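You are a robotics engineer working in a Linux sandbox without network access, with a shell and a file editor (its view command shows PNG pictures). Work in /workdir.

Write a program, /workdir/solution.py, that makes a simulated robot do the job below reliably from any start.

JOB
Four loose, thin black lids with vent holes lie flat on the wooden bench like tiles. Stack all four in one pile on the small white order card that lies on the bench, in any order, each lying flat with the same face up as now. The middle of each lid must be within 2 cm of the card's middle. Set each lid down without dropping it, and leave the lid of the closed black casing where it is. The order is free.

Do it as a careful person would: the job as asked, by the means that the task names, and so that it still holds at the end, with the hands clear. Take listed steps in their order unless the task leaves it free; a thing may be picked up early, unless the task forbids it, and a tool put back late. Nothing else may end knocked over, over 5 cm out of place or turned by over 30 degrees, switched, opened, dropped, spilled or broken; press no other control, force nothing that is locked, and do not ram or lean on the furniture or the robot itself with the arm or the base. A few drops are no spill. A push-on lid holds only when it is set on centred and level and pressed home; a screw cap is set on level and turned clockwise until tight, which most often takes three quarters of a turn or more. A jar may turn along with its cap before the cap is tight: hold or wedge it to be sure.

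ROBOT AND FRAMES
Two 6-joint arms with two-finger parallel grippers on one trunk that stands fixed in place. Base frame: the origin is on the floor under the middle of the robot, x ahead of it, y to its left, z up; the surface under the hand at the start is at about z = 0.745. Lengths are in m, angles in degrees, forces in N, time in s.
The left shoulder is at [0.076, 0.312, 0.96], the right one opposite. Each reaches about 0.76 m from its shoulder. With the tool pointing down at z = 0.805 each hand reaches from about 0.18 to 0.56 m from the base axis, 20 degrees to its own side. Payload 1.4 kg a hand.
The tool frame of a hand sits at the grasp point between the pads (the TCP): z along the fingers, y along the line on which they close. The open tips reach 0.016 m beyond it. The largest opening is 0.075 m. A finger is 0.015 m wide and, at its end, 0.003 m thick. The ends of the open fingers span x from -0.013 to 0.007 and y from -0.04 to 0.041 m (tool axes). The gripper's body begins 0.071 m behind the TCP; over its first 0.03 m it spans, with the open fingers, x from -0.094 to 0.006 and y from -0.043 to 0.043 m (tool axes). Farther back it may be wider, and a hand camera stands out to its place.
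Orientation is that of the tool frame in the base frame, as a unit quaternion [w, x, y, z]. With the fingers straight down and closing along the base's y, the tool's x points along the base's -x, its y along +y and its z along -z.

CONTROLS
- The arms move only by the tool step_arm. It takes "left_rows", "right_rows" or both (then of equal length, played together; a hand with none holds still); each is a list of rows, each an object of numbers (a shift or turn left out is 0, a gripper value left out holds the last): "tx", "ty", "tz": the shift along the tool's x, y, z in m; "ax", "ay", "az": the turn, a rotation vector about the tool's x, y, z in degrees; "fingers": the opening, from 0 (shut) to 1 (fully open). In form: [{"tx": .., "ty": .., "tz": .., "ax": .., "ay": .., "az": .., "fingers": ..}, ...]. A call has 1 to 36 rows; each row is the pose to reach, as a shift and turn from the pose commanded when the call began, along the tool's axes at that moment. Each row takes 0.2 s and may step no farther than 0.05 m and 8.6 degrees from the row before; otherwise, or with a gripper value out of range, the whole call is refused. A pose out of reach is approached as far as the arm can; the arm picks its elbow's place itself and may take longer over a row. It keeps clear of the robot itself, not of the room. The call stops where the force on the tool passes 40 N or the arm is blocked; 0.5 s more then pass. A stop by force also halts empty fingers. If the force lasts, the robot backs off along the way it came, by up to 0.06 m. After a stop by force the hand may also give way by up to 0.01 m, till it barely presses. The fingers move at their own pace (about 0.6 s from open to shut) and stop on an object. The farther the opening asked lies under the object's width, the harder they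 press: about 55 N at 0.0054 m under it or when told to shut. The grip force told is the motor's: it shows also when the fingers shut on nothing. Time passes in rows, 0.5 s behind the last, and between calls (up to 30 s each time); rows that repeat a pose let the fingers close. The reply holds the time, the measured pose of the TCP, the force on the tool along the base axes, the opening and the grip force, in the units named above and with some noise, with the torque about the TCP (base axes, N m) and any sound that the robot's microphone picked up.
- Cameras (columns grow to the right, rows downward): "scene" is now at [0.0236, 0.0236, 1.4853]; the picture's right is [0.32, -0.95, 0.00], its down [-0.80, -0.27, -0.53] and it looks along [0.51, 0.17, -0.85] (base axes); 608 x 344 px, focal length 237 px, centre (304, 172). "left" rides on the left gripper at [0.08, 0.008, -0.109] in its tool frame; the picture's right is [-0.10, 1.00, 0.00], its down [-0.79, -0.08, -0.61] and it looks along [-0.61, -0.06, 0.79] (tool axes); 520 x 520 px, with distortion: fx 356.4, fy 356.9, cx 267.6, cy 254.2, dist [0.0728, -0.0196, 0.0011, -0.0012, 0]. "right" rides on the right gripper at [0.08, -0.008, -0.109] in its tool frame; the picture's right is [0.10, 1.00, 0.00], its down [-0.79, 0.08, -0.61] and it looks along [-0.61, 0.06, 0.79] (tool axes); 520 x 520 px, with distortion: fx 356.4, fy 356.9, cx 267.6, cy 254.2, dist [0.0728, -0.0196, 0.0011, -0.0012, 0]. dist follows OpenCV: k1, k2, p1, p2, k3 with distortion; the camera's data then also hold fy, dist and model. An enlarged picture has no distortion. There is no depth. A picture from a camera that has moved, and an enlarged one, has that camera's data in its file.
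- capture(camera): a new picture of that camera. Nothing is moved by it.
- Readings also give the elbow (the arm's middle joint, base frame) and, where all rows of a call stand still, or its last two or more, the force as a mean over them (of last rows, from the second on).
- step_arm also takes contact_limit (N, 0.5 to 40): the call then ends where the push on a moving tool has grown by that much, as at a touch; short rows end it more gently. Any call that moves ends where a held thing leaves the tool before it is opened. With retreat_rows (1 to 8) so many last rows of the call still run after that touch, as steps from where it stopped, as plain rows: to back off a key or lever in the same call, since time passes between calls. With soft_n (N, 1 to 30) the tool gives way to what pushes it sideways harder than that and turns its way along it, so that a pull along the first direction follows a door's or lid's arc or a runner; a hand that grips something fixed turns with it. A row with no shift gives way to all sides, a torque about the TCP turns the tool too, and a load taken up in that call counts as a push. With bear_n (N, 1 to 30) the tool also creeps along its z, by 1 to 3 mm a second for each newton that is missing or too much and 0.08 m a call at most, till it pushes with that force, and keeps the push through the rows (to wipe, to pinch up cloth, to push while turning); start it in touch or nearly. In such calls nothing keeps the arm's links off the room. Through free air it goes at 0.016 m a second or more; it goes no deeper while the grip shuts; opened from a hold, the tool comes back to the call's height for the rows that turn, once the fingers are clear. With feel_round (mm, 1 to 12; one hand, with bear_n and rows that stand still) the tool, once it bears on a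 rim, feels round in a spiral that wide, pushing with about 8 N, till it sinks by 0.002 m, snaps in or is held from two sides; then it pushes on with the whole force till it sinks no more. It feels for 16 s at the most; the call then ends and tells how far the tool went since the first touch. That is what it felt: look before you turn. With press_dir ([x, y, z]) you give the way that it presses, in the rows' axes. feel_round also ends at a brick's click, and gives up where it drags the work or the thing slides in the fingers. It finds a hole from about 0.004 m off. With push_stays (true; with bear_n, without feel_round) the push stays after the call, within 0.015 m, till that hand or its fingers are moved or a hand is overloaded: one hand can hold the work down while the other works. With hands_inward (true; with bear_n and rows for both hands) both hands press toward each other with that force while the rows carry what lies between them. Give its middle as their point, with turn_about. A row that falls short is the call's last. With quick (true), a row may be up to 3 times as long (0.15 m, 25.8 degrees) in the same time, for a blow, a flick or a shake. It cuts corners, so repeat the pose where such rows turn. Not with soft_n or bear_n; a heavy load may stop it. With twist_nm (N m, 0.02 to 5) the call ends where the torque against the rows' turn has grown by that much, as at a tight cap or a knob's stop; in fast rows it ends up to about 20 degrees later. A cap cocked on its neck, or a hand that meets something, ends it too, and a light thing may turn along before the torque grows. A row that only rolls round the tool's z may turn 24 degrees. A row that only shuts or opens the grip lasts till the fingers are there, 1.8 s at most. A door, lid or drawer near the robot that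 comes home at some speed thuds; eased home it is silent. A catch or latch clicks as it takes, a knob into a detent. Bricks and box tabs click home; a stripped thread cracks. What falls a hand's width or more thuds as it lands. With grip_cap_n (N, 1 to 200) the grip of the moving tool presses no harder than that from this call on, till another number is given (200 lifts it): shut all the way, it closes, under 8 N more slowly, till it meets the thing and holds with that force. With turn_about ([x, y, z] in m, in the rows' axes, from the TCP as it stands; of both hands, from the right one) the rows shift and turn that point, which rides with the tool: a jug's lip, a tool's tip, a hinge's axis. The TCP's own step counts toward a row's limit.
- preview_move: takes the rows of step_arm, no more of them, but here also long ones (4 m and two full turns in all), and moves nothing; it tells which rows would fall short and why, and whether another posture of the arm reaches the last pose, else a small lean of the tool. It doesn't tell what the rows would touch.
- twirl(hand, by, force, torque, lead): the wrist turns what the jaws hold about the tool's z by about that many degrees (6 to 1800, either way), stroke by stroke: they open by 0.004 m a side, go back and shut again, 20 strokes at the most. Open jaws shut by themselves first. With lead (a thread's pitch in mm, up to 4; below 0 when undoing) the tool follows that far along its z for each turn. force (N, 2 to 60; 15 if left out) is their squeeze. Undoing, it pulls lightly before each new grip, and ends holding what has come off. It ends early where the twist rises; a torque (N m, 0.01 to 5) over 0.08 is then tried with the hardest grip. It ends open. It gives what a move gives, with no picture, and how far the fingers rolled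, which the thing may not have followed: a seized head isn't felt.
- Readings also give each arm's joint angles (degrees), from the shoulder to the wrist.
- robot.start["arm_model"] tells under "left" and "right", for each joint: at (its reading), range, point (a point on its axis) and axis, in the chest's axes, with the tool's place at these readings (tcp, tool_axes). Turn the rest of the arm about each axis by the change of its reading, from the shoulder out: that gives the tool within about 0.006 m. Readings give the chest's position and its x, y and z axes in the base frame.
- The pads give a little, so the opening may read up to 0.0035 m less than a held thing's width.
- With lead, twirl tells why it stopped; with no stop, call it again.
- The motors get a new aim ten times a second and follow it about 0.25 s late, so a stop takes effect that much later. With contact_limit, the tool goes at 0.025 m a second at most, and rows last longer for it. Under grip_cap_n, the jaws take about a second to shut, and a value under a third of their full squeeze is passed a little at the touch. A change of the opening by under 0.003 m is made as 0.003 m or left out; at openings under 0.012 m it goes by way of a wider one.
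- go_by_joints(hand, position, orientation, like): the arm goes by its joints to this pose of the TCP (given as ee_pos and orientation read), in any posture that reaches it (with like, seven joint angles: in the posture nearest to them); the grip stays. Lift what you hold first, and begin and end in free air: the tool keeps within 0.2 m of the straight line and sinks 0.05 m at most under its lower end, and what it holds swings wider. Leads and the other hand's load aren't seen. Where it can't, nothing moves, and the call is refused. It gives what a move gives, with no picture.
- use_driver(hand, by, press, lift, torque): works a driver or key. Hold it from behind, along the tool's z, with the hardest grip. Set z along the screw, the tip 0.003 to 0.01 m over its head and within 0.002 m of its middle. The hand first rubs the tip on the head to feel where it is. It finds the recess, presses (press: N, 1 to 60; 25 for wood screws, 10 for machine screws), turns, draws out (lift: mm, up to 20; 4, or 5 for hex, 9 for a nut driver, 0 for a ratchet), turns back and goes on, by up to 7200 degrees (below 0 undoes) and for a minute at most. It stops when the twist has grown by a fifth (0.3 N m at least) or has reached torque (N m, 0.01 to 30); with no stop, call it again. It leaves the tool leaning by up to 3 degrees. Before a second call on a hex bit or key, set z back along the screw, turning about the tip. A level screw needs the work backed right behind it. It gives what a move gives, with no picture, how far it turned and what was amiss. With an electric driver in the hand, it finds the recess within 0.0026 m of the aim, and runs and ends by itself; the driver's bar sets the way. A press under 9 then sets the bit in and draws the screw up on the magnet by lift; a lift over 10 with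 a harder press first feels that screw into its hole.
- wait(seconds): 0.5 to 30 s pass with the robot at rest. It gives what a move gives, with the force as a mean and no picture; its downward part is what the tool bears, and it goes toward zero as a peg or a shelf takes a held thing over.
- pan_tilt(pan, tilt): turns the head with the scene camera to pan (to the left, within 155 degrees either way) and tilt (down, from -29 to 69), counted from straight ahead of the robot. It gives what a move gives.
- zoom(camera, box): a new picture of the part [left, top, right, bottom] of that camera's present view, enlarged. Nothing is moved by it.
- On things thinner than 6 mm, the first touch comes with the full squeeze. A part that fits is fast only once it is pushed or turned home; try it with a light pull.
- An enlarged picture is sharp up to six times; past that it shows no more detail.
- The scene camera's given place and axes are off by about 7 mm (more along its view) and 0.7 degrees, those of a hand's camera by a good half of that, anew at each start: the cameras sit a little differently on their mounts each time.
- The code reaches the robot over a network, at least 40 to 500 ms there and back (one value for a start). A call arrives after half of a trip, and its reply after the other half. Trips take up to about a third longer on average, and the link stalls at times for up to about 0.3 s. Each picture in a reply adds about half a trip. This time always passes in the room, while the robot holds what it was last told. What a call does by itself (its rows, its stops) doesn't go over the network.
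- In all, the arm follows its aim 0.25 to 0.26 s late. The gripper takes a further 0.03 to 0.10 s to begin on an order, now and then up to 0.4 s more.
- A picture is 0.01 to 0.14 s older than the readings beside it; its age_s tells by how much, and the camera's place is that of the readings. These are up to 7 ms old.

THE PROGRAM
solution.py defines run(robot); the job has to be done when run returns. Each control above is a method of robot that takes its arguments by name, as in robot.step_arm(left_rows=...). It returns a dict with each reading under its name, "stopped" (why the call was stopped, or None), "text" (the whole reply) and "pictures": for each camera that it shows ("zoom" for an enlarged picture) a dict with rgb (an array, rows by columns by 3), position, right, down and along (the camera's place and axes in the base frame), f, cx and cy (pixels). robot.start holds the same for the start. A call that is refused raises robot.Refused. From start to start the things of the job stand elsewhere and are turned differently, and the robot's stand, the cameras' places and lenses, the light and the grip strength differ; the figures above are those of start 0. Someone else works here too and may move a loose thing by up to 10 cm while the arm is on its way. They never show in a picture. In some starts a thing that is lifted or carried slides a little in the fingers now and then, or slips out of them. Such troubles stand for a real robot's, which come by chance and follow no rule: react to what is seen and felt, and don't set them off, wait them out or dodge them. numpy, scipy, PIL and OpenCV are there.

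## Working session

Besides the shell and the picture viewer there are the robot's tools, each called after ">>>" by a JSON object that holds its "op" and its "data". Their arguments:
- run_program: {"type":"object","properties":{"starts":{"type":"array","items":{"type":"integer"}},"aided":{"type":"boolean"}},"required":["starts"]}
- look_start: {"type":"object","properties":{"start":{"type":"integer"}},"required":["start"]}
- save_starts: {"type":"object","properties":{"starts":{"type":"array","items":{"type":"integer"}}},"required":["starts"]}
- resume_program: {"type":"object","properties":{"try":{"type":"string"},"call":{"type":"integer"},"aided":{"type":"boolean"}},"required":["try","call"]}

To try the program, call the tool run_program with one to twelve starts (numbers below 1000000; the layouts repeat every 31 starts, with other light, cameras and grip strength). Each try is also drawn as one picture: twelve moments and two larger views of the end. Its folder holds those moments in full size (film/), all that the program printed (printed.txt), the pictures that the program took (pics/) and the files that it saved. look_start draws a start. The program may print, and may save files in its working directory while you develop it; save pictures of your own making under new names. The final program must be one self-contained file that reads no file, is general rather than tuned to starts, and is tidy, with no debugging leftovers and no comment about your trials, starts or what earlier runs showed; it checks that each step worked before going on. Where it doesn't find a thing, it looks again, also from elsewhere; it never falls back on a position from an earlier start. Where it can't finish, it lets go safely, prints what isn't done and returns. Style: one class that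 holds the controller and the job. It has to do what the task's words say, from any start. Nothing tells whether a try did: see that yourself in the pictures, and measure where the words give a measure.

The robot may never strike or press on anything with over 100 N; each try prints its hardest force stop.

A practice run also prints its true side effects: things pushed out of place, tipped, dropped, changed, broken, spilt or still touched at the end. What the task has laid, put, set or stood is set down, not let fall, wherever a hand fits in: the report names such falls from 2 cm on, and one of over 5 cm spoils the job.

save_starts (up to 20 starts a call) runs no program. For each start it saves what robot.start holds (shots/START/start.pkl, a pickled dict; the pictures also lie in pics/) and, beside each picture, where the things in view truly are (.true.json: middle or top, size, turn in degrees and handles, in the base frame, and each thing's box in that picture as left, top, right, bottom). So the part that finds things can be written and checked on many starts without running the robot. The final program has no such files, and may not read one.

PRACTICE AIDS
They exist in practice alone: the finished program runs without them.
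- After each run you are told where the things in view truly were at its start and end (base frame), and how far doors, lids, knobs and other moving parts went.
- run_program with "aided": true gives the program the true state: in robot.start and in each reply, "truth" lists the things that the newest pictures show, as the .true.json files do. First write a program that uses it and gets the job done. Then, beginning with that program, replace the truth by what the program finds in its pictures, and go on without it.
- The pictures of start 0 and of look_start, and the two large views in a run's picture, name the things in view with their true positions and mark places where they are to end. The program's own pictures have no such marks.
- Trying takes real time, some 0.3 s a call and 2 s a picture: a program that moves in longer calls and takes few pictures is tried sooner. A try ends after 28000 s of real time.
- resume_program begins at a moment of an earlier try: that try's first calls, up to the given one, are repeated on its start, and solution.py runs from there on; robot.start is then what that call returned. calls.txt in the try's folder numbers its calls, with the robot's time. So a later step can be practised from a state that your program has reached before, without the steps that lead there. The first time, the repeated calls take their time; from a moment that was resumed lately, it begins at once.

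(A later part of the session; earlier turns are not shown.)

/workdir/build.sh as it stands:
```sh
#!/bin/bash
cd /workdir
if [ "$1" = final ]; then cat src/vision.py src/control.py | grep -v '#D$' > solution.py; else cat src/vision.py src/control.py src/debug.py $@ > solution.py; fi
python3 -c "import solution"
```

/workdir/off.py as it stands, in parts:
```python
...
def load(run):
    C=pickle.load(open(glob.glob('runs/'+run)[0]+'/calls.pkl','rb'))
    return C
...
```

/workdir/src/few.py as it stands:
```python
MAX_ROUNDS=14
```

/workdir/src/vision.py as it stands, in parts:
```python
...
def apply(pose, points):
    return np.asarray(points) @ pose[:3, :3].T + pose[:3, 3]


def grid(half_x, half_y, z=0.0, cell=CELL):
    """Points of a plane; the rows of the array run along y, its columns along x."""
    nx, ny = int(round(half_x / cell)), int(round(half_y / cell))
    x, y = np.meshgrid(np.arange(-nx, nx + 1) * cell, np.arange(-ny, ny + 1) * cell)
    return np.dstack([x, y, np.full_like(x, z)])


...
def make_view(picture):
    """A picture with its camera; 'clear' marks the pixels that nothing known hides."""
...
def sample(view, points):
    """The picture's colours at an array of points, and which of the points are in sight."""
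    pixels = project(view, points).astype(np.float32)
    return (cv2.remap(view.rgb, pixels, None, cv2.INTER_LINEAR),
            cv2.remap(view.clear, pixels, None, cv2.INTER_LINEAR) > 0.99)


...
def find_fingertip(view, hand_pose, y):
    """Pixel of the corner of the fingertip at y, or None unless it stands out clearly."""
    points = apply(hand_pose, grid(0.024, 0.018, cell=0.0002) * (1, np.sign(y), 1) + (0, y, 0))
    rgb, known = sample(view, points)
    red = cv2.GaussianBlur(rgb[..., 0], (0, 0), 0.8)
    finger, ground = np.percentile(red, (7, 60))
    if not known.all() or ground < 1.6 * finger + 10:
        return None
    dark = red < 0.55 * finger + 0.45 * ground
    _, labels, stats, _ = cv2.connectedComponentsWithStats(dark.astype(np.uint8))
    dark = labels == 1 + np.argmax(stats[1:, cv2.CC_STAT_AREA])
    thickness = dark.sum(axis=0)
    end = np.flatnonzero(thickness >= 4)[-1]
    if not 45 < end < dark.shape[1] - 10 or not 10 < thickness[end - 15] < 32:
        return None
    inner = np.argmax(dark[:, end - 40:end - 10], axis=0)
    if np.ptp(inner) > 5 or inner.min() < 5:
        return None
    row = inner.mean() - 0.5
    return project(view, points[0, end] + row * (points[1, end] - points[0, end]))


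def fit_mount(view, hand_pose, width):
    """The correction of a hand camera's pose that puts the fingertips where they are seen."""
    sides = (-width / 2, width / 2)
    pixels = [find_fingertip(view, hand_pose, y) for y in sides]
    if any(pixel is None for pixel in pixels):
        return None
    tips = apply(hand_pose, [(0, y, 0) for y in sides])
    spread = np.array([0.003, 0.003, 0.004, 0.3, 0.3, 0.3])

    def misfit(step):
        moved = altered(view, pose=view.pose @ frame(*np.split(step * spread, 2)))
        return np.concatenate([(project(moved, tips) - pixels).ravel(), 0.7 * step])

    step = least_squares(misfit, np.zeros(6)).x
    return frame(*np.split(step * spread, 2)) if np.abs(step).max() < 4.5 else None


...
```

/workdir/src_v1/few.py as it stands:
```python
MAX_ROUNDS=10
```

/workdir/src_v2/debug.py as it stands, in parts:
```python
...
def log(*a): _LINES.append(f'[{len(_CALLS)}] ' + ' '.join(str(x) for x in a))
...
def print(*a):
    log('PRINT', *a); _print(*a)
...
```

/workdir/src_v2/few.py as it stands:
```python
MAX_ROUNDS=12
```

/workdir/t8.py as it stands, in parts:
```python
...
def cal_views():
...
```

```bash
cd /workdir && cat src/control.py
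```

```text
# ---------------------------------------------------------------- reach and room

def grasp_pose(lid, lean):
    """The hand across a lid's middle, its tips level with the lid's underside."""
    return lid @ frame((-0.003, 0, 0.0006 + 0.0023 * np.sin(np.radians(lean))), (0, -lean, 0)) @ DOWN


def raised(pose, height):
    return frame((0, 0, height)) @ pose


def grasp_error(hand_pose, lid, lean):
    """The shift and turn by which a hand is off its grasp, in the lid's axes."""
    error = seen_from(lid, hand_pose @ seen_from(grasp_pose(lid, lean), lid))
    return error[:3, 3], turn_of(error)


def plausible(seen, expected):
    """Whether the errors of the map and the readings can account for where a thing is seen."""
    return apart(seen, expected) < 0.05 and abs(seen[2, 3] - BENCH_Z) < 0.03 and tilt_of(seen) < 10


def stretch(hand, pose):
    """The share of its length that the arm needs for a hand's pose."""
    wrist = apply(pose, (-0.0495, 0, -0.183)) - (0.06, 0.3 * SIDE[hand], 0.96)
    radius = np.linalg.norm(wrist[:2])
    link = np.array([pose[:2, 2] @ wrist[:2] / radius, pose[2, 2]])
    return np.linalg.norm((radius - 0.02, wrist[2]) - 0.0735 * link / np.linalg.norm(link)) / 0.516


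def facing(hand, pose):
    """A rectangle's pose with its x pointing ahead and away from that hand's shoulder."""
    outward = pose[:2, 3] - (-0.5, 0.3 * SIDE[hand])
    return pose if pose[:2, 0] @ outward >= 0 else pose @ frame(turn=(0, 0, 180))


def least_lean(hand, *places):
    """The least lean with which the hand reaches lids at all these places; inf if none does."""
    for lean in range(2, MAX_LEAN + 1, 2):
        if all(stretch(hand, grasp_pose(facing(hand, place), lean)) < MAX_STRETCH for place in places):
            return lean
    return np.inf


def best_hand(lid, *places):
    """The hand that suits a lid and reaches these places too, or None."""
    hand = min(SIDE, key=lambda hand: least_lean(hand, lid, *places) - 20 * SIDE[hand] * lid[1, 3])
    return hand if least_lean(hand, lid, *places) <= MAX_LEAN else None


def finger_room(lid):
    """The patches beside a lid on which the open fingertips come down."""
    patch = grid(0.014, 0.004, cell=2 * CELL).reshape(-1, 3)
    return apply(lid, np.vstack([patch + (0.003, y, 0) for y in (-0.04, 0.04)]))


def footprint(place, margin):
    return apply(place, grid(*(LID[:2] / 2 + margin), cell=2 * CELL))


def in_the_way(lid, points):
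    return covers(lid, LID, points).any()


def between(start, end):
    """Poses along the straight way from one to the other."""
    way = seen_from(start, end)
    count = 2 + int(apart(start, end) / 0.02)
    return [start @ frame(way[:3, 3] * part, turn_of(way) * part) for part in np.linspace(0, 1, count)]


def plan_pile(card, lids):
    """The pile's place: on the card's middle, turned so that the card's corners stay in sight,
    that the loose lids are not in the way and that both hands reach it with little lean."""
    def cost(place):
        blocking = sum(in_the_way(lid, footprint(place, 0.01)) for lid in lids)
        leans = [min(least_lean(hand, place), 60) for hand in SIDE]
        hiding = max(0, 35 - abs(yaw_of(seen_from(card, place))))
        return 100 * max(blocking - 1, 0) + max(leans) + 0.3 * (min(leans) + hiding) + 0.1 * abs(yaw_of(place))

    places = [on_bench(*card[:2, 3], yaw) for yaw in range(-45, 46, 3)]
    return min((place for place in places if abs(yaw_of(seen_from(card, place))) >= 24), key=cost)


def spots_round(lid, yaw):
    """Places round a lid, the nearest first."""
    for radius in np.arange(0.02, 0.45, 0.015):
        for angle in np.radians(np.arange(0, 360, 15)):
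            yield on_bench(*lid[:2, 3] - radius * np.array([np.cos(angle), np.sin(angle)]), yaw)


# ---------------------------------------------------------------- the robot and the job

class LidStacker:
    def __init__(self, robot):
        self.robot = robot
        self.reply = None
        self.at = {}                    # each hand's pose as read
        self.take_readings(robot.start)
        self.aim = dict(self.at)        # and as commanded
        self.camera = {hand: seen_from(self.at[hand], make_view(robot.start["pictures"][hand]).pose)
                       for hand in SIDE}
        self.mount = {}                 # correction of each hand camera's pose
        self.bias = {hand: np.eye(4) for hand in SIDE}   # from the map to a hand's readings
        self.parked = set()
        self.chart = None               # the scene camera's latest map
        self.once_free = False          # its cells that have been seen without a casing on them
        self.card = None
        self.loose, self.piled = [], []  # the lids on the map, those that moved last first
        self.stacked = 0
        self.missed_card = None         # where a hand looked for the card in vain

    # ---- moving

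    def take_readings(self, reply):
        self.reply = reply
        for hand in SIDE:
            w, *xyz = reply[hand + "_orientation"]
            turn = Rotation.from_quat([*xyz, w]).as_rotvec(degrees=True)
            self.at[hand] = frame(reply[hand + "_ee_pos"], turn) @ frame(TIP)

    def play(self, hand, rows):
        self.take_readings(self.robot.step_arm(**{hand + "_rows": rows}))
        dbg(self, hand)  #D
        if self.reply["stopped"]:
            self.aim[hand] = self.at[hand]
            raise RuntimeError(f"the {hand} hand stopped: {self.reply['stopped']}")

    def move(self, hand, goal, stride):
        """Command a straight move that starts and ends gently, by at most stride a row."""
        self.parked.discard(hand)
        start = self.aim[hand]
        way = seen_from(start, goal)
        shift, turn = way[:3, 3], turn_of(way)
        count = int(np.ceil(1.5 * max(np.linalg.norm(shift) / stride, np.linalg.norm(turn) / 7, 0.1)))
        parts = [t * t * (3 - 2 * t) for t in np.arange(1, count + 1) / count] + [1]
        for first in range(0, len(parts), 36):
            poses = [start @ frame(shift * part, turn * part) for part in parts[first:first + 36]]
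            steps = [frame(TIP) @ seen_from(self.aim[hand], pose) @ frame(-TIP) for pose in poses]
            self.play(hand, [dict(zip(("tx", "ty", "tz", "ax", "ay", "az"),
                                      map(float, (*step[:3, 3], *turn_of(step))))) for step in steps])
            self.aim[hand] = poses[-1]

    def nudge(self, hand, goal, gain=1.0):
        """Move the command by what the reading lacks: the soft joints lag behind it."""
        lack = seen_from(self.at[hand], goal)
        aim = self.aim[hand] @ frame(gain * lack[:3, 3], gain * turn_of(lack))
        aim[:3, 3] = np.clip(aim[:3, 3], goal[:3, 3] - 0.015, goal[:3, 3] + 0.015)
        self.move(hand, aim, 0.012)

    def lag(self, hand):
        """How far the command lies below the hand; on a surface it measures the push."""
        return self.at[hand][2, 3] - self.aim[hand][2, 3]

    def touch_down(self, hand, level):
        """Sink, slowly from near this level on, until the hand no longer follows its command."""
        heights = []
        while self.at[hand][2, 3] > level - 0.035 and len(heights) < 40:
            heights.append(self.at[hand][2, 3])
            resting = len(heights) > 2 and heights[-3] - heights[-1] < 0.0015
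            if self.lag(hand) > (0.0095 if resting else 0.02):
                return
            step = np.clip(heights[-1] - level, 0.003, 0.012)
            self.move(hand, raised(self.aim[hand], -step), 0.005)
        raise RuntimeError(f"the {hand} hand finds no surface under it")

    def rise(self, hand, height):
        """Straight up until the fingertips are about this high over the bench."""
        lack = BENCH_Z + self.bias[hand][2, 3] + height - self.at[hand][2, 3]
        if lack > 0.002:
            self.move(hand, raised(self.at[hand], lack + 0.006), 0.01 + lack / 5)

    def park(self, hand):
        """Out of the scene camera's view and the other arm's way."""
        if hand not in self.parked:
            self.rise(hand, 0.09)
            self.move(hand, frame((0.2, 0.55 * SIDE[hand], 0.98)) @ DOWN, 0.045)
            self.parked.add(hand)

    def set_fingers(self, hand, opening):
        if abs(self.reply[hand + "_width"] - opening) > 0.001:
            self.play(hand, [{"fingers": opening / OPENING}] * 3)

    def holds(self, hand):
        return (PINCH + 0.003 < self.reply[hand + "_width"] < OPENING - 0.002
                and self.reply[hand + "_finger_force"] > 5)

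    def as_read(self, hand, pose):
        """Where a pose on the map is by that hand's readings."""
        read = frame(turn=turn_of(self.bias[hand])) @ pose
        read[:3, 3] = pose[:3, 3] + self.bias[hand][:3, 3]
        return read

    def learn_bias(self, hand, mapped, seen):
        self.bias[hand] = frame(seen[:3, 3] - mapped[:3, 3], turn_of(seen @ np.linalg.inv(mapped)))

    # ---- looking

    def map_bench(self, pan):
        """Map the bench with the scene camera; gives the card, or None, and the lids."""
        if not np.allclose(self.reply["head pan, tilt"], (pan, 58), atol=0.5):
            self.take_readings(self.robot.pan_tilt(pan=pan, tilt=58))
        scene = self.robot.start["pictures"]["scene"]
        half = np.array([0.78, 0.44]) * scene["f"]
        box = np.concatenate([(scene["cx"], scene["cy"]) + sign * half for sign in (-1, 1)])
        view = make_view(self.robot.zoom(camera="scene", box=[int(v) for v in box])["pictures"]["zoom"])
        chart = self.chart = make_map(view, on_bench(0.52, 0, 0), 0.32, 0.7, LID[2] / 2)
        chart.edge = find_bench_edge(chart)
        chart.bench = beyond(chart.edge, chart.points) > 0.006
        card = find_card(view, uncovered(chart, chart.edge, 0.006), np.arange(-90, 90, 5), FLAT)
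        piles = self.piled + self.loose + ([] if card is None else [card])
        lids = find_lids(view, chart, piles, chart.known & self.once_free)
        chart.casings = morph(chart.black & chart.bench & ~covered(lids, LID, chart.points, 0.005),
                              cv2.MORPH_OPEN, 15)
        self.once_free |= chart.known & ~chart.casings
        return card, lids

    def survey(self):
        """Find the card and the lids; the head looks from other angles while one is missing."""
        for hand in SIDE:
            self.park(hand)
        for pan in (0, 20, -20, 0):
            card, lids = self.map_bench(pan)
            if card is None and self.card is not None and any(apart(lid, self.card) < ON_PILE for lid in lids):
                card = self.card        # wholly hidden under the pile
            log('survey', pan, fmt(card), [fmt(l) for l in lids])  #D
            if card is None:
                continue
            middle = frame((0.002, 0, 0)) @ card     # a pile's height shifts it on the map
            piled = [lid for lid in lids if apart(lid, middle) <= ON_PILE]
            loose = [lid for lid in lids if apart(lid, middle) > ON_PILE]
            if loose or self.stacked >= LID_COUNT:
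                break
        if card is None:
            raise RuntimeError("the card is not to be seen")
        before = self.loose + self.piled
        self.card, self.piled = card, piled
        self.loose = sorted(loose, key=lambda lid: next(
            (k for k, old in enumerate(before) if apart(lid, old) < 0.005), -1))
        self.stacked = min(max(self.stacked, 1), LID_COUNT - len(loose)) if piled else 0

    def look(self, hand):
        """A picture of the hand's camera, with the gripper marked as hiding."""
        view = make_view(self.robot.capture(camera=hand)["pictures"][hand])
        self.at[hand] = view.pose @ np.linalg.inv(self.camera[hand])
        if hand in self.mount:
            view.pose = view.pose @ self.mount[hand]
            hide_gripper(view, self.at[hand], self.reply[hand + "_width"])
        return view

    def calibrate(self, hand):
        """Find how the camera sits on the hand, from the fingertips against bare wood."""
        bare = cv2.erode(self.chart.wood.astype(np.uint8), np.ones((111, 1)))
        room = cv2.distanceTransform(bare, cv2.DIST_C, 3) * CELL
        distance = np.linalg.norm(self.chart.points[..., :2] - (0.45, 0.35 * SIDE[hand]), axis=2)
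        merit = np.minimum(room, 0.05) - 0.15 * distance
        for _ in range(8):
            spot = self.chart.points[np.unravel_index(np.argmax(merit), merit.shape)]
            merit[np.linalg.norm(self.chart.points - spot, axis=2) < 0.03] = -1
            poses = [frame(spot + (-0.6 * height, 0, height)) @ DOWN for height in (0.075, 0.12, 0.17)]
            pose = next((pose for pose in poses if stretch(hand, pose) < MAX_STRETCH), None)
            if pose is not None:
                self.move(hand, pose, 0.045)
                view = self.look(hand)
                mount = fit_mount(view, self.at[hand], self.reply[hand + "_width"])
                log('mount', hand, spot, fmt6(mount))  #D
                if mount is not None:
                    self.mount[hand] = mount
                    return
        raise RuntimeError(f"the {hand} camera does not show the fingertips clearly")

    def look_at(self, hand, place, lean):
        """Take the empty hand to where its camera sees a place of the map, and look."""
        self.set_fingers(hand, OPENING)
        if hand not in self.mount:
            self.calibrate(hand)
        back = 0.035 + 0.06 * np.tan(np.radians(lean))
        self.move(hand, grasp_pose(self.as_read(hand, place) @ frame((-back, 0, 0.06)), lean), 0.04)
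        return self.look(hand)

    def spot_lid(self, hand, lid, lean, exactly):
        """Go to see a lid of the map with the hand camera; gives its pose by the readings."""
        view = self.look_at(hand, lid, lean)
        expected = self.as_read(hand, lid)
        group = [seen_from(lid, other) for other in self.loose + self.piled]
        rough = []
        for height in NEAR_HEIGHTS:
            chart = make_map(view, raised(expected, height), 0.18, 0.18, LID[2] / 2)
            chart.known &= beyond(expected @ seen_from(lid, self.chart.edge), chart.points) > 0
            matches = [match for match in match_rectangles(chart, chart.black, LID, NEAR_YAWS, 0.35, group)
                       if apart(match, expected) < 0.05]
            rough += matches
            for match in matches[:2]:
                seen, sides = fit_rectangle(view, match, LID, (0.008, 0.004, 0.002), FREE)
                log('spot', height, fmt6(seen_from(lid, match)), fmt6(seen_from(lid, seen)), sides)  #D
                if np.sort(sides)[1] > 0.2 and sides.sum() > 2.2 and plausible(seen, expected):
                    self.learn_bias(hand, lid, seen)
                    return seen
        if rough and not exactly:
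            return rough[0]
        raise RuntimeError("a lid is not where the scene camera saw it")

    def refit_lid(self, hand, lid):
        seen, sides = fit_rectangle(self.look(hand), lid, LID, (0.006, 0.003, 0.002), SLIGHT)
        log('refit', fmt6(seen_from(lid, seen)), sides, 'hand', fmt6(seen_from(seen, self.at[hand] @ DOWN)))  #D
        if np.sort(sides)[1] < 0.2 or sides.sum() < 1.3:
            raise RuntimeError("a lid is not where the hand camera saw it")
        return seen

    def refit_held(self, hand, view, held):
        """The held lid's pose in the hand, in which it can slide and tip. Its far half tells: round
        its near end, the pile shows from under it."""
        lid = self.at[hand] @ held
        far_half = altered(view, clear=view.clear.copy())
        hide(far_half, corners(lid @ frame((-0.05, 0, 0)), LID / 2, 0.02))
        seen, sides = fit_rectangle(far_half, lid, LID, (0.018, 0.006, 0.003), PINCHED)
        log('held', fmt6(seen_from(lid, seen)), sides)  #D
        return seen_from(self.at[hand], seen) if sides[1] > 0.6 else held

    def card_map(self, view, card):
        edge = card @ seen_from(self.card, self.chart.edge)
        return uncovered(make_map(view, card, 0.12, 0.12), edge, 0.022)

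    def spot_card(self, hand, pile, lean):
        """Go to see the card with the hand camera; gives its pose by the readings, or None."""
        for shift in ((0.01, 0, 0), (0.02, 0.03, 0.02), (0.02, -0.03, 0.02)):
            view = self.look_at(hand, pile @ frame(shift), lean)
            expected = self.as_read(hand, self.card)
            for height in NEAR_HEIGHTS:
                seen = find_card(view, self.card_map(view, raised(expected, height)), NEAR_YAWS, FREE)
                log('CARD', None if seen is None else fmt6(seen_from(self.card, seen)), height)  #D
                if seen is not None and plausible(seen, expected):
                    self.learn_bias(hand, self.card, seen)
                    return seen
        return None

    def refit_card(self, hand, view, held, card):
        """The card under the held lid, by the readings; None if it isn't there."""
        hide(view, corners(self.at[hand] @ held, LID, 0.001))
        seen, sides = fit_rectangle(view, card, CARD, (0.01, 0.006, 0.003), LEVEL)
        log('card', fmt6(seen_from(card, seen)), sides, shows_card(self.card_map(view, seen), seen, 0.003))  #D
        return seen if sides.sum() > 0.2 and shows_card(self.card_map(view, seen), seen, 0.003) else None

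    # ---- handling a lid

    def pinch(self, hand, lid, lean):
        """Pinch a lid by its long edges; gives its pose in the hand."""
        height = 0.022
        for step in range(16):
            self.nudge(hand, grasp_pose(lid @ frame((0, 0, height)), lean), 0.75 if step else 1)
            lid = self.refit_lid(hand, lid)
            (x, y, z), turn = grasp_error(self.at[hand], lid, lean)
            slack = 1.4 if z < 0.0025 else max(1, z / 0.008)
            if np.any(np.abs((x, y, *turn)) > slack * np.array([0.008, 0.002, 0.7, 2, 1.5])):
                height = max(z - 0.002, 0.008)
            elif z < 0.0025:
                break
            else:
                height = z / 2 - 0.002
        self.touch_down(hand, grasp_pose(lid, lean)[2, 3])
        lid = self.refit_lid(hand, lid)
        (x, y, z), turn = grasp_error(self.at[hand], lid, lean)
        log('CONTACT', hand, 'lean', lean, 'steps', step, fmt6(frame((x, y, z), turn)))  #D
        if z > (0.0015 if abs(y) > 0.003 else 0.003):
            raise RuntimeError("a fingertip has not come down beside the lid")
        self.set_fingers(hand, PINCH)
        if not self.holds(hand):
            raise RuntimeError("the fingers missed a lid")
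        lid = self.refit_lid(hand, lid)
        return seen_from(self.at[hand], lid)

    def take(self, hand, lid, place):
        """Pick up a lid of the map, with the lean that it and a place need; gives its pose in the hand."""
        log('TRANSFER', hand, fmt(lid), fmt(place))  #D
        seen = self.spot_lid(hand, lid, least_lean(hand, lid, place), exactly=True)
        held = self.pinch(hand, seen, min(least_lean(hand, seen, self.as_read(hand, place)), MAX_LEAN))
        self.rise(hand, CARRY_HEIGHT + self.stacked * LID[2])
        return held

    def carry(self, hand, held, start, end):
        """Carry the held lid low from one place of the map to another, in front of the casings."""
        way = [end]
        if not self.passes(start, end, self.chart.casings, 0.015):
            near, far = sorted((start, end), key=lambda place: place[0, 3])
            way.insert(0, frame((near[0, 3] - far[0, 3], 0, 0)) @ far)
        for place in way:
            goal = raised(self.as_read(hand, place), CARRY_HEIGHT + self.stacked * LID[2])
            self.move(hand, goal @ np.linalg.inv(held), 0.02)

    def set_down(self, hand, level):
        """Lower the held lid till it lies, take the push off it and let go."""
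        self.touch_down(hand, level)
        self.move(hand, raised(self.at[hand], -0.003), 0.01)
        self.set_fingers(hand, OPENING)
        self.rise(hand, 0.04)

    def put_aside(self, hand, lid, spot):
        lid, spot = facing(hand, lid), facing(hand, spot)
        self.carry(hand, self.take(hand, lid, spot), lid, spot)
        self.set_down(hand, self.as_read(hand, spot)[2, 3] + 0.003)

    def stack(self, hand, lid, pile):
        """Put a lid on the pile. The first time the hand camera misses the card, the card may have
        been moved; after that it has been seen again by the scene camera and is only hidden."""
        lid, pile = facing(hand, lid), facing(hand, pile)
        hidden = self.missed_card is not None and apart(self.missed_card, self.card) < 0.005
        card = self.spot_card(hand, pile, least_lean(hand, lid, pile))
        if card is None and hidden:
            if self.piled:
                top = facing(hand, self.piled[0])
                self.learn_bias(hand, top, self.spot_lid(hand, top, least_lean(hand, lid, pile), exactly=False))
            card = self.as_read(hand, self.card)
        if card is not None:
            held = self.take(hand, lid, pile)
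            bias_at_lid = self.bias[hand]
            self.learn_bias(hand, self.card, card)
            self.carry(hand, held, lid, pile)
            goal = self.centre_on_card(hand, held, pile, hidden)
            if goal is not None:
                self.set_down(hand, goal[2, 3])
                self.stacked += 1
                return
            self.bias[hand] = bias_at_lid
            self.carry(hand, held, pile, lid)
        self.missed_card = self.card
        raise RuntimeError("the card is not where the scene camera saw it")

    def centre_on_card(self, hand, held, pile, confirmed):
        """Bring the held lid close over the pile. Gives the hand's pose at which the lid will
        lie, or None if the card has gone."""
        card = self.as_read(hand, self.card)
        top = seen_from(self.card, raised(pile, self.stacked * LID[2]))
        for step, height in enumerate((0.013, 0.01, 0.009, 0.009, 0.009, 0.009)):
            if not self.holds(hand):
                raise RuntimeError("a lid has slipped out of the fingers")
            view = self.look(hand)
            if step == 0:
                held = self.refit_held(hand, view, held)
            seen = self.refit_card(hand, view, held, card)
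            if seen is not None:
                card, confirmed = seen, True
            elif not confirmed:
                return None
            error = seen_from(card @ top, self.at[hand] @ held)
            log('over', fmt6(error))  #D
            if np.all(np.abs(error[:3, 3]) < (0.003, 0.0025, 0.014)) and tilt_of(error) < 3:
                break
            self.nudge(hand, card @ top @ frame((0, 0, height)) @ np.linalg.inv(held), 0.8)
        return card @ top @ np.linalg.inv(held)

    def slide(self, hand, lid, spot):
        """Put the fingertips on a lid and slide it to a spot."""
        shift = spot[:3, 3] - lid[:3, 3]
        lid = facing(hand, lid)
        log('SLIDE', hand, fmt(lid), fmt(spot))  #D
        touch = frame((0 if least_lean(hand, lid, spot) <= MAX_LEAN else -0.045, 0, LID[2]))
        lean = min(least_lean(hand, lid @ touch, frame(shift) @ lid @ touch), MAX_LEAN)
        goal = grasp_pose(self.spot_lid(hand, lid, lean, exactly=False) @ touch, lean)
        self.set_fingers(hand, 0.034)
        self.nudge(hand, raised(goal, 0.02))
        self.nudge(hand, raised(goal, 0.01))
        self.touch_down(hand, goal[2, 3])
        self.look(hand)  #D
        end = self.at[hand][:3, 3] + shift
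        for _ in range(int(np.linalg.norm(shift) / 0.02) + 4):
            lack = (end - self.at[hand][:3, 3]) * (1, 1, 0)
            if np.linalg.norm(lack) < 0.003:
                break
            step = lack * min(1, 0.02 / np.linalg.norm(lack)) + (0, 0, self.lag(hand) - 0.011)
            self.move(hand, frame(step) @ self.aim[hand], 0.006)
        self.look(hand)  #D
        self.rise(hand, 0.04)

    def let_go(self):
        """Set down what a hand still holds and take the hands off the bench."""
        for hand in SIDE:
            if hand not in self.parked:
                if self.holds(hand):
                    self.set_down(hand, BENCH_Z + self.bias[hand][2, 3] + 0.012)
                self.rise(hand, 0.04)
                self.set_fingers(hand, OPENING)

    # ---- the job

    def others(self, lid):
        return [other for other in self.loose + self.piled if other is not lid]

    def passes(self, start, end, taken, margin):
        """Whether a lid gets from one place to another without meeting more of the taken cells."""
        shares = [read_map(self.chart, taken, footprint(place, margin)) for place in between(start, end)]
        return max(shares) <= max(shares[0], shares[-1]) + 0.004

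    def can_pinch(self, lid):
        """Whether a lid lies by itself, with room for the fingers on both sides."""
        flanks = apply(lid, grid(0.03, 0.06, cell=2 * CELL) + (0.02, 0, 0))
        return (not any(in_the_way(other, finger_room(lid)) or in_the_way(other, footprint(lid, -0.004))
                        for other in self.others(lid))
                and read_map(self.chart, self.chart.bench, finger_room(lid)) > 0.9
                and read_map(self.chart, self.chart.casings, flanks) < 0.01)

    def free_spot(self, lid, pile, sliding):
        """The nearest free spot from which a lid can go on to the pile, with the hand that
        slides or carries it there; (None, None) if there is none."""
        points = self.chart.points
        taken = self.chart.casings | covers(self.card, CARD, points) | covers(pile, LID, points)
        for other in self.others(lid):
            taken |= covers(other, LID, points)
        for spot in spots_round(lid, yaw_of(lid if sliding else pile)):
            if (read_map(self.chart, taken, footprint(spot, 0.018)) > 0.002
                    or read_map(self.chart, self.chart.bench, footprint(spot, 0)) < 0.9
                    or best_hand(spot, pile) is None):
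                continue
            if sliding:
                hand = min(SIDE, key=lambda hand: stretch(hand, grasp_pose(facing(hand, lid), 20)))
                if least_lean(hand, spot) <= MAX_LEAN and self.passes(lid, spot, taken, 0):
                    return best_hand(lid, spot) or hand, spot
            elif best_hand(lid, spot):
                return best_hand(lid, spot), spot
        return None, None

    def next_step(self):
        """Stack one lid, or else move one to where it can be stacked from."""
        pile = (on_bench(*self.card[:2, 3], yaw_of(self.piled[0])) if self.piled
                else plan_pile(self.card, self.loose))
        blocking = [lid for lid in self.loose if in_the_way(lid, footprint(pile, 0.01))]
        topmost = [lid for k, lid in enumerate(self.loose)
                     if not any(in_the_way(later, footprint(lid, -0.004)) for later in self.loose[:k])]
        for lid in sorted(topmost, key=lambda lid: (not any(lid is b for b in blocking),
                                                      not self.can_pinch(lid), apart(lid, pile))):
            if self.can_pinch(lid) and best_hand(lid):
                if best_hand(lid, pile) and all(other is lid for other in blocking):
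                    return self.stack(best_hand(lid, pile), lid, pile)
                hand, spot = self.free_spot(lid, pile, sliding=False)
                if hand:
                    return self.put_aside(hand, lid, spot)
            hand, spot = self.free_spot(lid, pile, sliding=True)
            if hand:
                return self.slide(hand, lid, spot)
        raise RuntimeError("no hand gets at the remaining lids")

    def run(self):
        for _ in range(MAX_ROUNDS):
            try:
                self.let_go()
                self.survey()
                if not self.loose:
                    break
                self.next_step()
            except (RuntimeError, self.robot.Refused) as trouble:
                print(f"Trouble: {trouble}.")
        self.let_go()
        if self.stacked == LID_COUNT and not self.loose:
            print("All four lids are stacked on the card.")
        else:
            print(f"Not done: only {self.stacked} of the four lids are known to be stacked on the card.")


def run(robot):
    LidStacker(robot).run()
```

```bash
cd /workdir && cat t8.py off.py src/debug.py src/exp1.py summ.py lg.sh show.py; ls; ls runs 2>/dev/null | tail -20
```

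```text
exec(open('off.py').read())
import os
def cal_views():
    out=[]
    for f in sorted(glob.glob('runs/*/calls.pkl')):
        run=f.split('/')[1];s=int(run.split('start')[1])
        cache=f'pics/cal_{s}.pkl'
        if not os.path.exists(cache):
            C=load(run);d=[]
            for h in SIDE:
                ids=[i for i,c in enumerate(C) if c[0]=='capture' and c[1]['camera']==h]
                if not ids: continue
                p=dict(C[0][2]['pictures'][h]);p['rgb']=np.zeros((2,2,3))
                cam=seen_from(hp(C[0][2],h),make_view(p).pose)
                w=[c[2][h+'_width'] for c in C[:ids[0]] if h+'_width' in c[2]][-1]
                d.append((s,h,pic(C,ids[0]),cam,w))
            pickle.dump(d,open(cache,'wb'))
    for f in sorted(glob.glob('pics/cal_*.pkl'),key=lambda f:int(f[9:-4])): out+=pickle.load(open(f,'rb'))
    return out
if __name__=='__main__':
  ims=[]
  for s,h,p,cam,w in cal_views():
    view=make_view(p);at=view.pose@np.linalg.inv(cam);o=[]
    for y in (-w/2,w/2):
        points = apply(at, grid(0.024, 0.018, cell=0.0002) * (1, np.sign(y), 1) + (0, y, 0))
        rgb, known = sample(view, points)
        red = cv2.GaussianBlur(rgb[..., 0], (0, 0), 0.8)
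        finger, ground = np.percentile(red, (7, 60))
        dark = red < 0.55 * finger + 0.45 * ground
        _, labels, stats, _ = cv2.connectedComponentsWithStats(dark.astype(np.uint8))
        dark = labels == 1 + np.argmax(stats[1:, cv2.CC_STAT_AREA])
        thickness = dark.sum(axis=0)
        end = np.flatnonzero(thickness >= 4)[-1]
        inner = np.argmax(dark[:, max(end - 40,0):end - 10], axis=0)
        o.append('f %3d g %3d end %3d th %2d in %3d ptp %d'%(finger,ground,end,thickness[end-15],inner.min(),np.ptp(inner)))
    print(s,h[0],*o,fmt6(fit_mount(view,at,w)),sep=' | ')
import sys,pickle,glob,time
exec(open('src/vision.py').read()+open('src/control.py').read()+open('src/debug.py').read())
print=_print
def log(*a): print(*a)
def load(run):
    C=pickle.load(open(glob.glob('runs/'+run)[0]+'/calls.pkl','rb'))
    return C
def pic(C,i):
    p=dict(list(C[i][2]['pictures'].values())[0]);p['rgb']=cv2.imdecode(p['rgb'],1);return p
def hp(r,h):
    P=np.eye(4);q=r[h+'_orientation'];P[:3,:3]=Rotation.from_quat(q[1:]+q[:1]).as_matrix();P[:3,3]=r[h+'_ee_pos'];return P@frame(TIP)
def handview(C,i):
    h=C[i][1]['camera'];p=dict(C[0][2]['pictures'][h]);p['rgb']=np.zeros((2,2,3))
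    cam=seen_from(hp(C[0][2],h),make_view(p).pose)
    for j,c in enumerate(C):
        if c[0]=='capture' and c[1]['camera']==h:
            v=make_view(pic(C,j));m=fit_mount(v,v.pose@np.linalg.inv(cam),.0751)
            if m is not None: break
    v=make_view(pic(C,i));at=v.pose@np.linalg.inv(cam);v.pose=v.pose@m
    w=[c[2][h+'_width'] for c in C[:i] if h+'_width' in c[2]][-1]
    hide_gripper(v,at,w);return v,at
def mapim(m): return np.dstack([m.white*255+~m.known*90,m.wood*128+m.white*255,(~m.black&m.known)*200]).astype(np.uint8)
def draw(v,*items):
    im=v.rgb[...,::-1].astype(np.uint8).copy()
    for p,size in items:
        if p is not None:
            for u in project(v,apply(p,outline(v,p,size)[0])): cv2.circle(im,tuple(np.round(u).astype(int).tolist()),0,(0,0,255) if size[2] else (0,200,0),-1)
    return im


import pickle as _pk, traceback as _tb
np.set_printoptions(precision=2, suppress=True, linewidth=200)
_LINES, _CALLS = [], []
def log(*a): _LINES.append(f'[{len(_CALLS)}] ' + ' '.join(str(x) for x in a))
def fmt(p): return None if p is None else '(%.0f %.0f %.0f)' % (p[0, 3] * 1e3, p[1, 3] * 1e3, yaw_of(p))
def fmt6(p): return None if p is None else '(%.1f %.1f %.1f | %.1f %.1f %.1f)' % (*(p[:3, 3] * 1e3), *turn_of(p))
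def dbg(s, h):
    log('   .', h[0], s.reply['time'], 'at', fmt6(s.at[h] @ DOWN), 'lag', ((s.at[h] - s.aim[h])[:3, 3] * 1e3).round(1), 'F', s.reply[h + '_force'], 'w', s.reply[h + '_width'], s.reply[h + '_finger_force'], s.reply['stopped'] or '', s.reply.get('sound', ''))
_print = print
def print(*a):
    log('PRINT', *a); _print(*a)
class _Spy:
    def __init__(s, r): s.r = r; s.start = r.start; s.Refused = r.Refused
    def __getattr__(s, n):
        def f(**k):
            out = getattr(s.r, n)(**k)
            _CALLS.append((n, k, out))
            return out
        return f
_run = run
def run(robot):
    try:
        _run(_Spy(robot))
    finally:
        open('log.txt', 'w').write('\n'.join(_LINES) + '\n')
        def small(r):
            r = dict(r); r['pictures'] = {c: {**p, 'rgb': cv2.imencode('.png', p['rgb'])[1]} for c, p in r.get('pictures', {}).items()}
            return r
        _pk.dump([('start', {}, small(robot.start))] + [(n, k, small(r)) for n, k, r in _CALLS], open('calls.pkl', 'wb'))

def _exp(self):
    self.survey()
    for hand,lid,lean in (('right',sorted(self.loose,key=lambda l:l[1,3])[1],4),('left',sorted(self.loose,key=lambda l:l[1,3])[2],26)):
        self.calibrate(hand)
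        seen=self.spot_lid(hand,lid,lean);self.learn_bias(hand,lid,seen);lid=seen
        grasp=grasp_pose(np.eye(4),lean)
        self.nudge(hand, lid @ frame((-0.004, 0, 0.022)) @ grasp)
        lid=self.refit_lid(hand,lid)
        self.nudge(hand, lid @ frame((-0.004, 0, 0.014)) @ grasp)
        L0=lid=self.refit_lid(hand,lid)
        def step(d,tag):
            nonlocal lid
            self.move(hand,frame(L0[:3,:3]@np.array(d)*1e-3)@self.aim[hand])
            lid,s=fit_rectangle(self.look(hand),lid,LID,(0.006,0.003,0.002),FREE*.3)
            log('S',tag,'aim',(seen_from(L0,self.aim[hand])[:3,3]*1e3).round(1),'read',fmt6(seen_from(L0,self.at[hand]@DOWN@frame(turn=(0,lean,0)))),'true',fmt6(seen_from(lid,self.at[hand]@DOWN@frame(turn=(0,lean,0)))),self.reply[hand+'_force'])
        for d in [1]*5+[-1]*9: step((0,d,0),'y')
        for _ in range(8):
            e=seen_from(lid,self.at[hand])[1,3]*1e3
            if abs(e)<.8: break
            step((0,-e*.7,0),'c')
        for d in [-4,-4,-3,-2,-2,-2,-2,-3,-3,-3]: step((0,0,d),'z')
        self.set_fingers(hand,PINCH);step((0,0,0),'grip %s'%self.reply[hand+'_width'])
        step((0,0,40),'up %s'%self.reply[hand+'_width'])
        step((0,0,-36),'dn')
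        self.set_fingers(hand,OPENING)
        self.park(hand)
LidStacker.run=_exp
import sys,glob,re,json,numpy as np,os
for d in sorted(glob.glob('runs/'+sys.argv[1]+'*'),key=lambda d:int(d.split('start')[1])):
    L=open(d+'/log.txt').read().split('\n')
    c=lambda k:sum(k in l for l in L)
    print(d[5:],L[-2].split()[0],'T',c('TRANSFER'),'S',c('SLIDE'),'CARDnone',c('CARD None'),'cardF',sum(' card (' in l and 'False' in l for l in L),'over',c(' over '),'steps',[int(l.split('steps')[1].split()[0]) for l in L if 'CONTACT' in l],'lean',[int(float(l.split('lean')[1].split()[0])) for l in L if 'CONTACT' in l],[l.split('PRINT ')[1][:40] for l in L if 'PRINT' in l and 'All four' not in l])
#!/bin/bash
# lg.sh run [pattern] [from] [to]
awk -v a=${3:-0} -v b=${4:-9999} '{n=substr($1,2)+0; if(n>=a&&n<=b)print}' runs/$1/log.txt | grep -E "${2:-survey|TRANS|SLIDE|PRINT|CARD}" | cut -c1-${W:-170}
import sys,pickle,cv2,numpy as np,glob
# show.py run cols scale call...
d=glob.glob('runs/'+sys.argv[1])[0]
C=pickle.load(open(d+'/calls.pkl','rb'))
n=int(sys.argv[2]);sc=float(sys.argv[3]);ids=[]
for a in sys.argv[4:]:
    if '-' in a: lo,hi=map(int,a.split('-'));ids+=[i for i in range(lo,min(hi+1,len(C))) if C[i][2]['pictures']]
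    else: ids.append(int(a))
ims=[]
for i in ids:
    p=list(C[i][2]['pictures'].values())[0];im=cv2.imdecode(p['rgb'],1)[...,::-1].copy()
    im=cv2.resize(im,None,fx=sc,fy=sc,interpolation=cv2.INTER_AREA if sc<1 else cv2.INTER_CUBIC);cv2.putText(im,str(i),(4,16),0,.55,(0,0,255),2);ims.append(im)
w=max(i.shape[1] for i in ims);h=max(i.shape[0] for i in ims)
W=np.zeros((h*((len(ims)+n-1)//n),w*n,3),np.uint8)
for k,i in enumerate(ims): W[h*(k//n):h*(k//n)+i.shape[0],w*(k%n):w*(k%n)+i.shape[1]]=i
cv2.imwrite('pics/a.png',W)
build.sh
lg.sh
list.py
mont.py
off.py
pics
runs
shots
show.py
solution.py
src
src_v1
src_v2
start0
summ.py
t1.py
t2.py
t3.py
t4.py
t5.py
t6.py
t7.py
t8.py
011_start35
011_start36
011_start37
011_start39
011_start41
011_start43
011_start47
011_start48
012_start31
012_start35
012_start38
012_start40
012_start42
012_start44
012_start45
012_start46
012_start49
012_start50
012_start62
012_start63
```

```bash
cd /workdir && cat > t9.py <<'E'
exec(open('t8.py').read().split("if __name__")[0])
ims=[];rows=[]
for s,h,p,cam,w in cal_views():
    view=make_view(p);at=view.pose@np.linalg.inv(cam)
    for y in (-w/2,w/2):
        points = apply(at, grid(0.03, 0.018, cell=0.0002) * (1, np.sign(y), 1) + (-0.006, y, 0))
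        rgb, known = sample(view, points)
        if s in (50,31,44,62,0,7):
            im=rgb[...,::-1].astype(np.uint8).copy(); cv2.putText(im,f'{s}{h[0]} {known.all()}',(100,16),0,.5,(0,0,255),1); ims.append(im)
        rows.append(known.all())
print(np.mean(rows))
cv2.imwrite('pics/a.png',np.vstack([np.hstack(ims[i:i+4]) for i in range(0,len(ims)-3,4)]))
E
python3 t9.py
```

```text
1.0
```

View /workdir/pics/a.png

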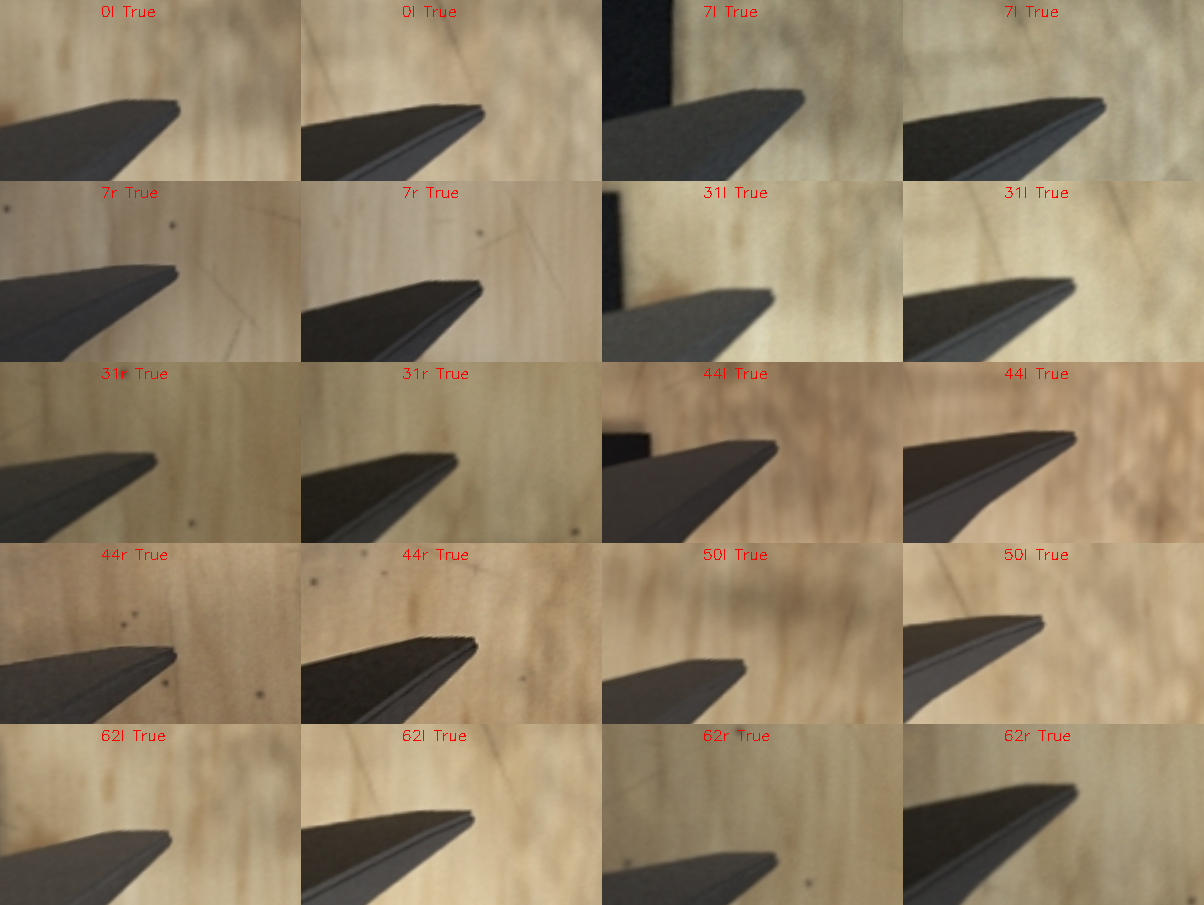

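```bash
cd /workdir && cp -r src src_v3 && cat > t9.py <<'E'
exec(open('t8.py').read().split("if __name__")[0])
R={}
for s,h,p,cam,w in cal_views():
    view=make_view(p);at=view.pose@np.linalg.inv(cam)
    R[s,h]=([find_fingertip(view,at,y) for y in (-w/2,w/2)],fit_mount(view,at,w))
pickle.dump(R,open(sys.argv[1],'wb'))
E
python3 t9.py pics/r0.pkl
python3 - <<'E'
s=open('/workdir/src/vision.py').read()
s=s.replace("np.percentile(red, (7, 60))","np.percentile(red, (2.5, 60))").replace("ground < 1.6 * finger + 10:\n        return None\n    dark = red < 0.55 * finger + 0.45 * ground","ground < 1.4 * finger + 10:\n        return None\n    dark = red < (finger + ground) / 2").replace("10 < thickness[end - 15] < 32","10 < thickness[end - 15] < 38").replace("np.abs(step).max() < 4.5","np.abs(step).max() < 6")
open('/workdir/src/vision.py','w').write(s)
E
python3 t9.py pics/r1.pkl
python3 - <<'E'
import pickle,numpy as np
a=pickle.load(open('/workdir/pics/r0.pkl','rb'));b=pickle.load(open('/workdir/pics/r1.pkl','rb'))
D=[]
for k in a:
    if a[k][1] is None or b[k][1] is None: print(k,a[k][1] is None,b[k][1] is None);continue
    D.append((b[k][1]-a[k][1])[:3,3]*1e3)
D=np.array(D);print(len(D),D.mean(0),D.std(0),np.abs(D).max(0))
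M=np.array([b[k][1][:3,3]*1e3 for k in b if b[k][1] is not None]);print(M.mean(0),M.std(0))
E
```

```text
(11, 'left') True True
(40, 'right') True True
(45, 'right') True False
(47, 'right') True True
(49, 'right') True True
(50, 'left') True False
76 [-0.00541585  0.02603274 -0.05285038] [0.02312756 0.03772541 0.07103623] [0.09809144 0.16899452 0.23420732]
[ 0.70344298 -0.6047155   0.99688499] [2.20172414 2.28438594 4.61480468]
```

```bash
cd /workdir && cat > t10.py <<'E'
import glob,re,numpy as np,sys
for f in sorted(glob.glob('runs/'+(sys.argv[1] if len(sys.argv)>1 else '')+'*/log.txt')):
    prev=None;acts=[]
    for l in open(f):
        if ' survey ' in l:
            P=[np.array(list(map(float,m.split()))) for m in re.findall(r'\((-?\d+ -?\d+ -?\d+)\)',l)]
            if prev is not None:
                new=[p for p in P if all(np.hypot(*(p-q)[:2])>12 for q in prev+acts)]
                if new: print(f.split('/')[1],l.split()[0],new)
            prev=P;acts=[]
        elif 'TRANSFER' in l or 'SLIDE' in l:
            acts+=[np.array(list(map(float,m.split()))) for m in re.findall(r'\((-?\d+ -?\d+ -?\d+)\)',l)]
E
python3 t10.py | cut -c1-150 | tail -30; grep -h PRINT runs/*/log.txt | cut -d' ' -f3- | sort | uniq -c | sort -rn | head -20; ls runs/012_start50
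```

```text
008_start16 [111] [array([558.,  88.,  38.])]
008_start16 [134] [array([479., 197.,  30.]), array([545.,  89.,  42.])]
008_start16 [249] [array([563.,  92.,  43.])]
008_start16 [273] [array([524., 223.,  57.])]
008_start8 [44] [array([ 321., -422.,   -2.])]
008_start8 [63] [array([385., 141.,  -3.])]
008_start8 [171] [array([ 418., -516.,   -2.])]
009_start10 [161] [array([451.,  27., -46.])]
009_start10 [204] [array([513.,  89., -57.])]
009_start12 [146] [array([418.,  37., -40.])]
009_start12 [202] [array([510.,  58., -31.]), array([449.,  29.,  49.]), array([440.,  63., -29.])]
009_start12 [223] [array([531., 106., -40.])]
009_start12 [236] [array([447.,  28.,  49.])]
009_start12 [270] [array([ 472., -101.,  -27.]), array([431.,  44., -32.])]
010_start12 [168] [array([417.,  40., -44.])]
010_start12 [190] [array([495.,  84., -39.])]
010_start16 [193] [array([546., 207.,  37.])]
010_start17 [173] [array([377.,  78.,  -4.])]
010_start6 [120] [array([430.,  76.,  33.])]
011_start34 [117] [array([464.,  -5.,  -1.]), array([465.,   4.,  -2.])]
011_start35 [53] [array([504., -35.,   0.])]
011_start47 [160] [array([532., 103.,  38.])]
     44 All four lids are stacked on the card.
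     14 Trouble: the left camera does not show the fingertips clearly.
      7 Trouble: a lid is not where the scene camera saw it.
      6 Trouble: the card is not where the scene camera saw it.
      2 Trouble: a fingertip has not come down beside the lid.
      2 Not done: only 3 of the four lids are known to be stacked on the card.
      1 Trouble: the left hand stopped: stopped in row 5 (left hand): the force on the tool passed its limit at 41 N (the readings are from after the stop); the commanded pose is now the measured one.
      1 Trouble: the left hand stopped: stopped in row 5 (left hand): the force on the tool passed its limit at 40 N (the readings are from after the stop); the commanded pose is now the measured one.
      1 Not done: only 1 of the four lids are known to be stacked on the card.
      1 Not done: only 0 of the four lids are known to be stacked on the card.
calls.pkl
calls.txt
film
film.png
log.txt
pics
printed.txt
solution.py
```

```bash
cd /workdir && bash build.sh src/few.py && echo ok
```

```text
ok
```

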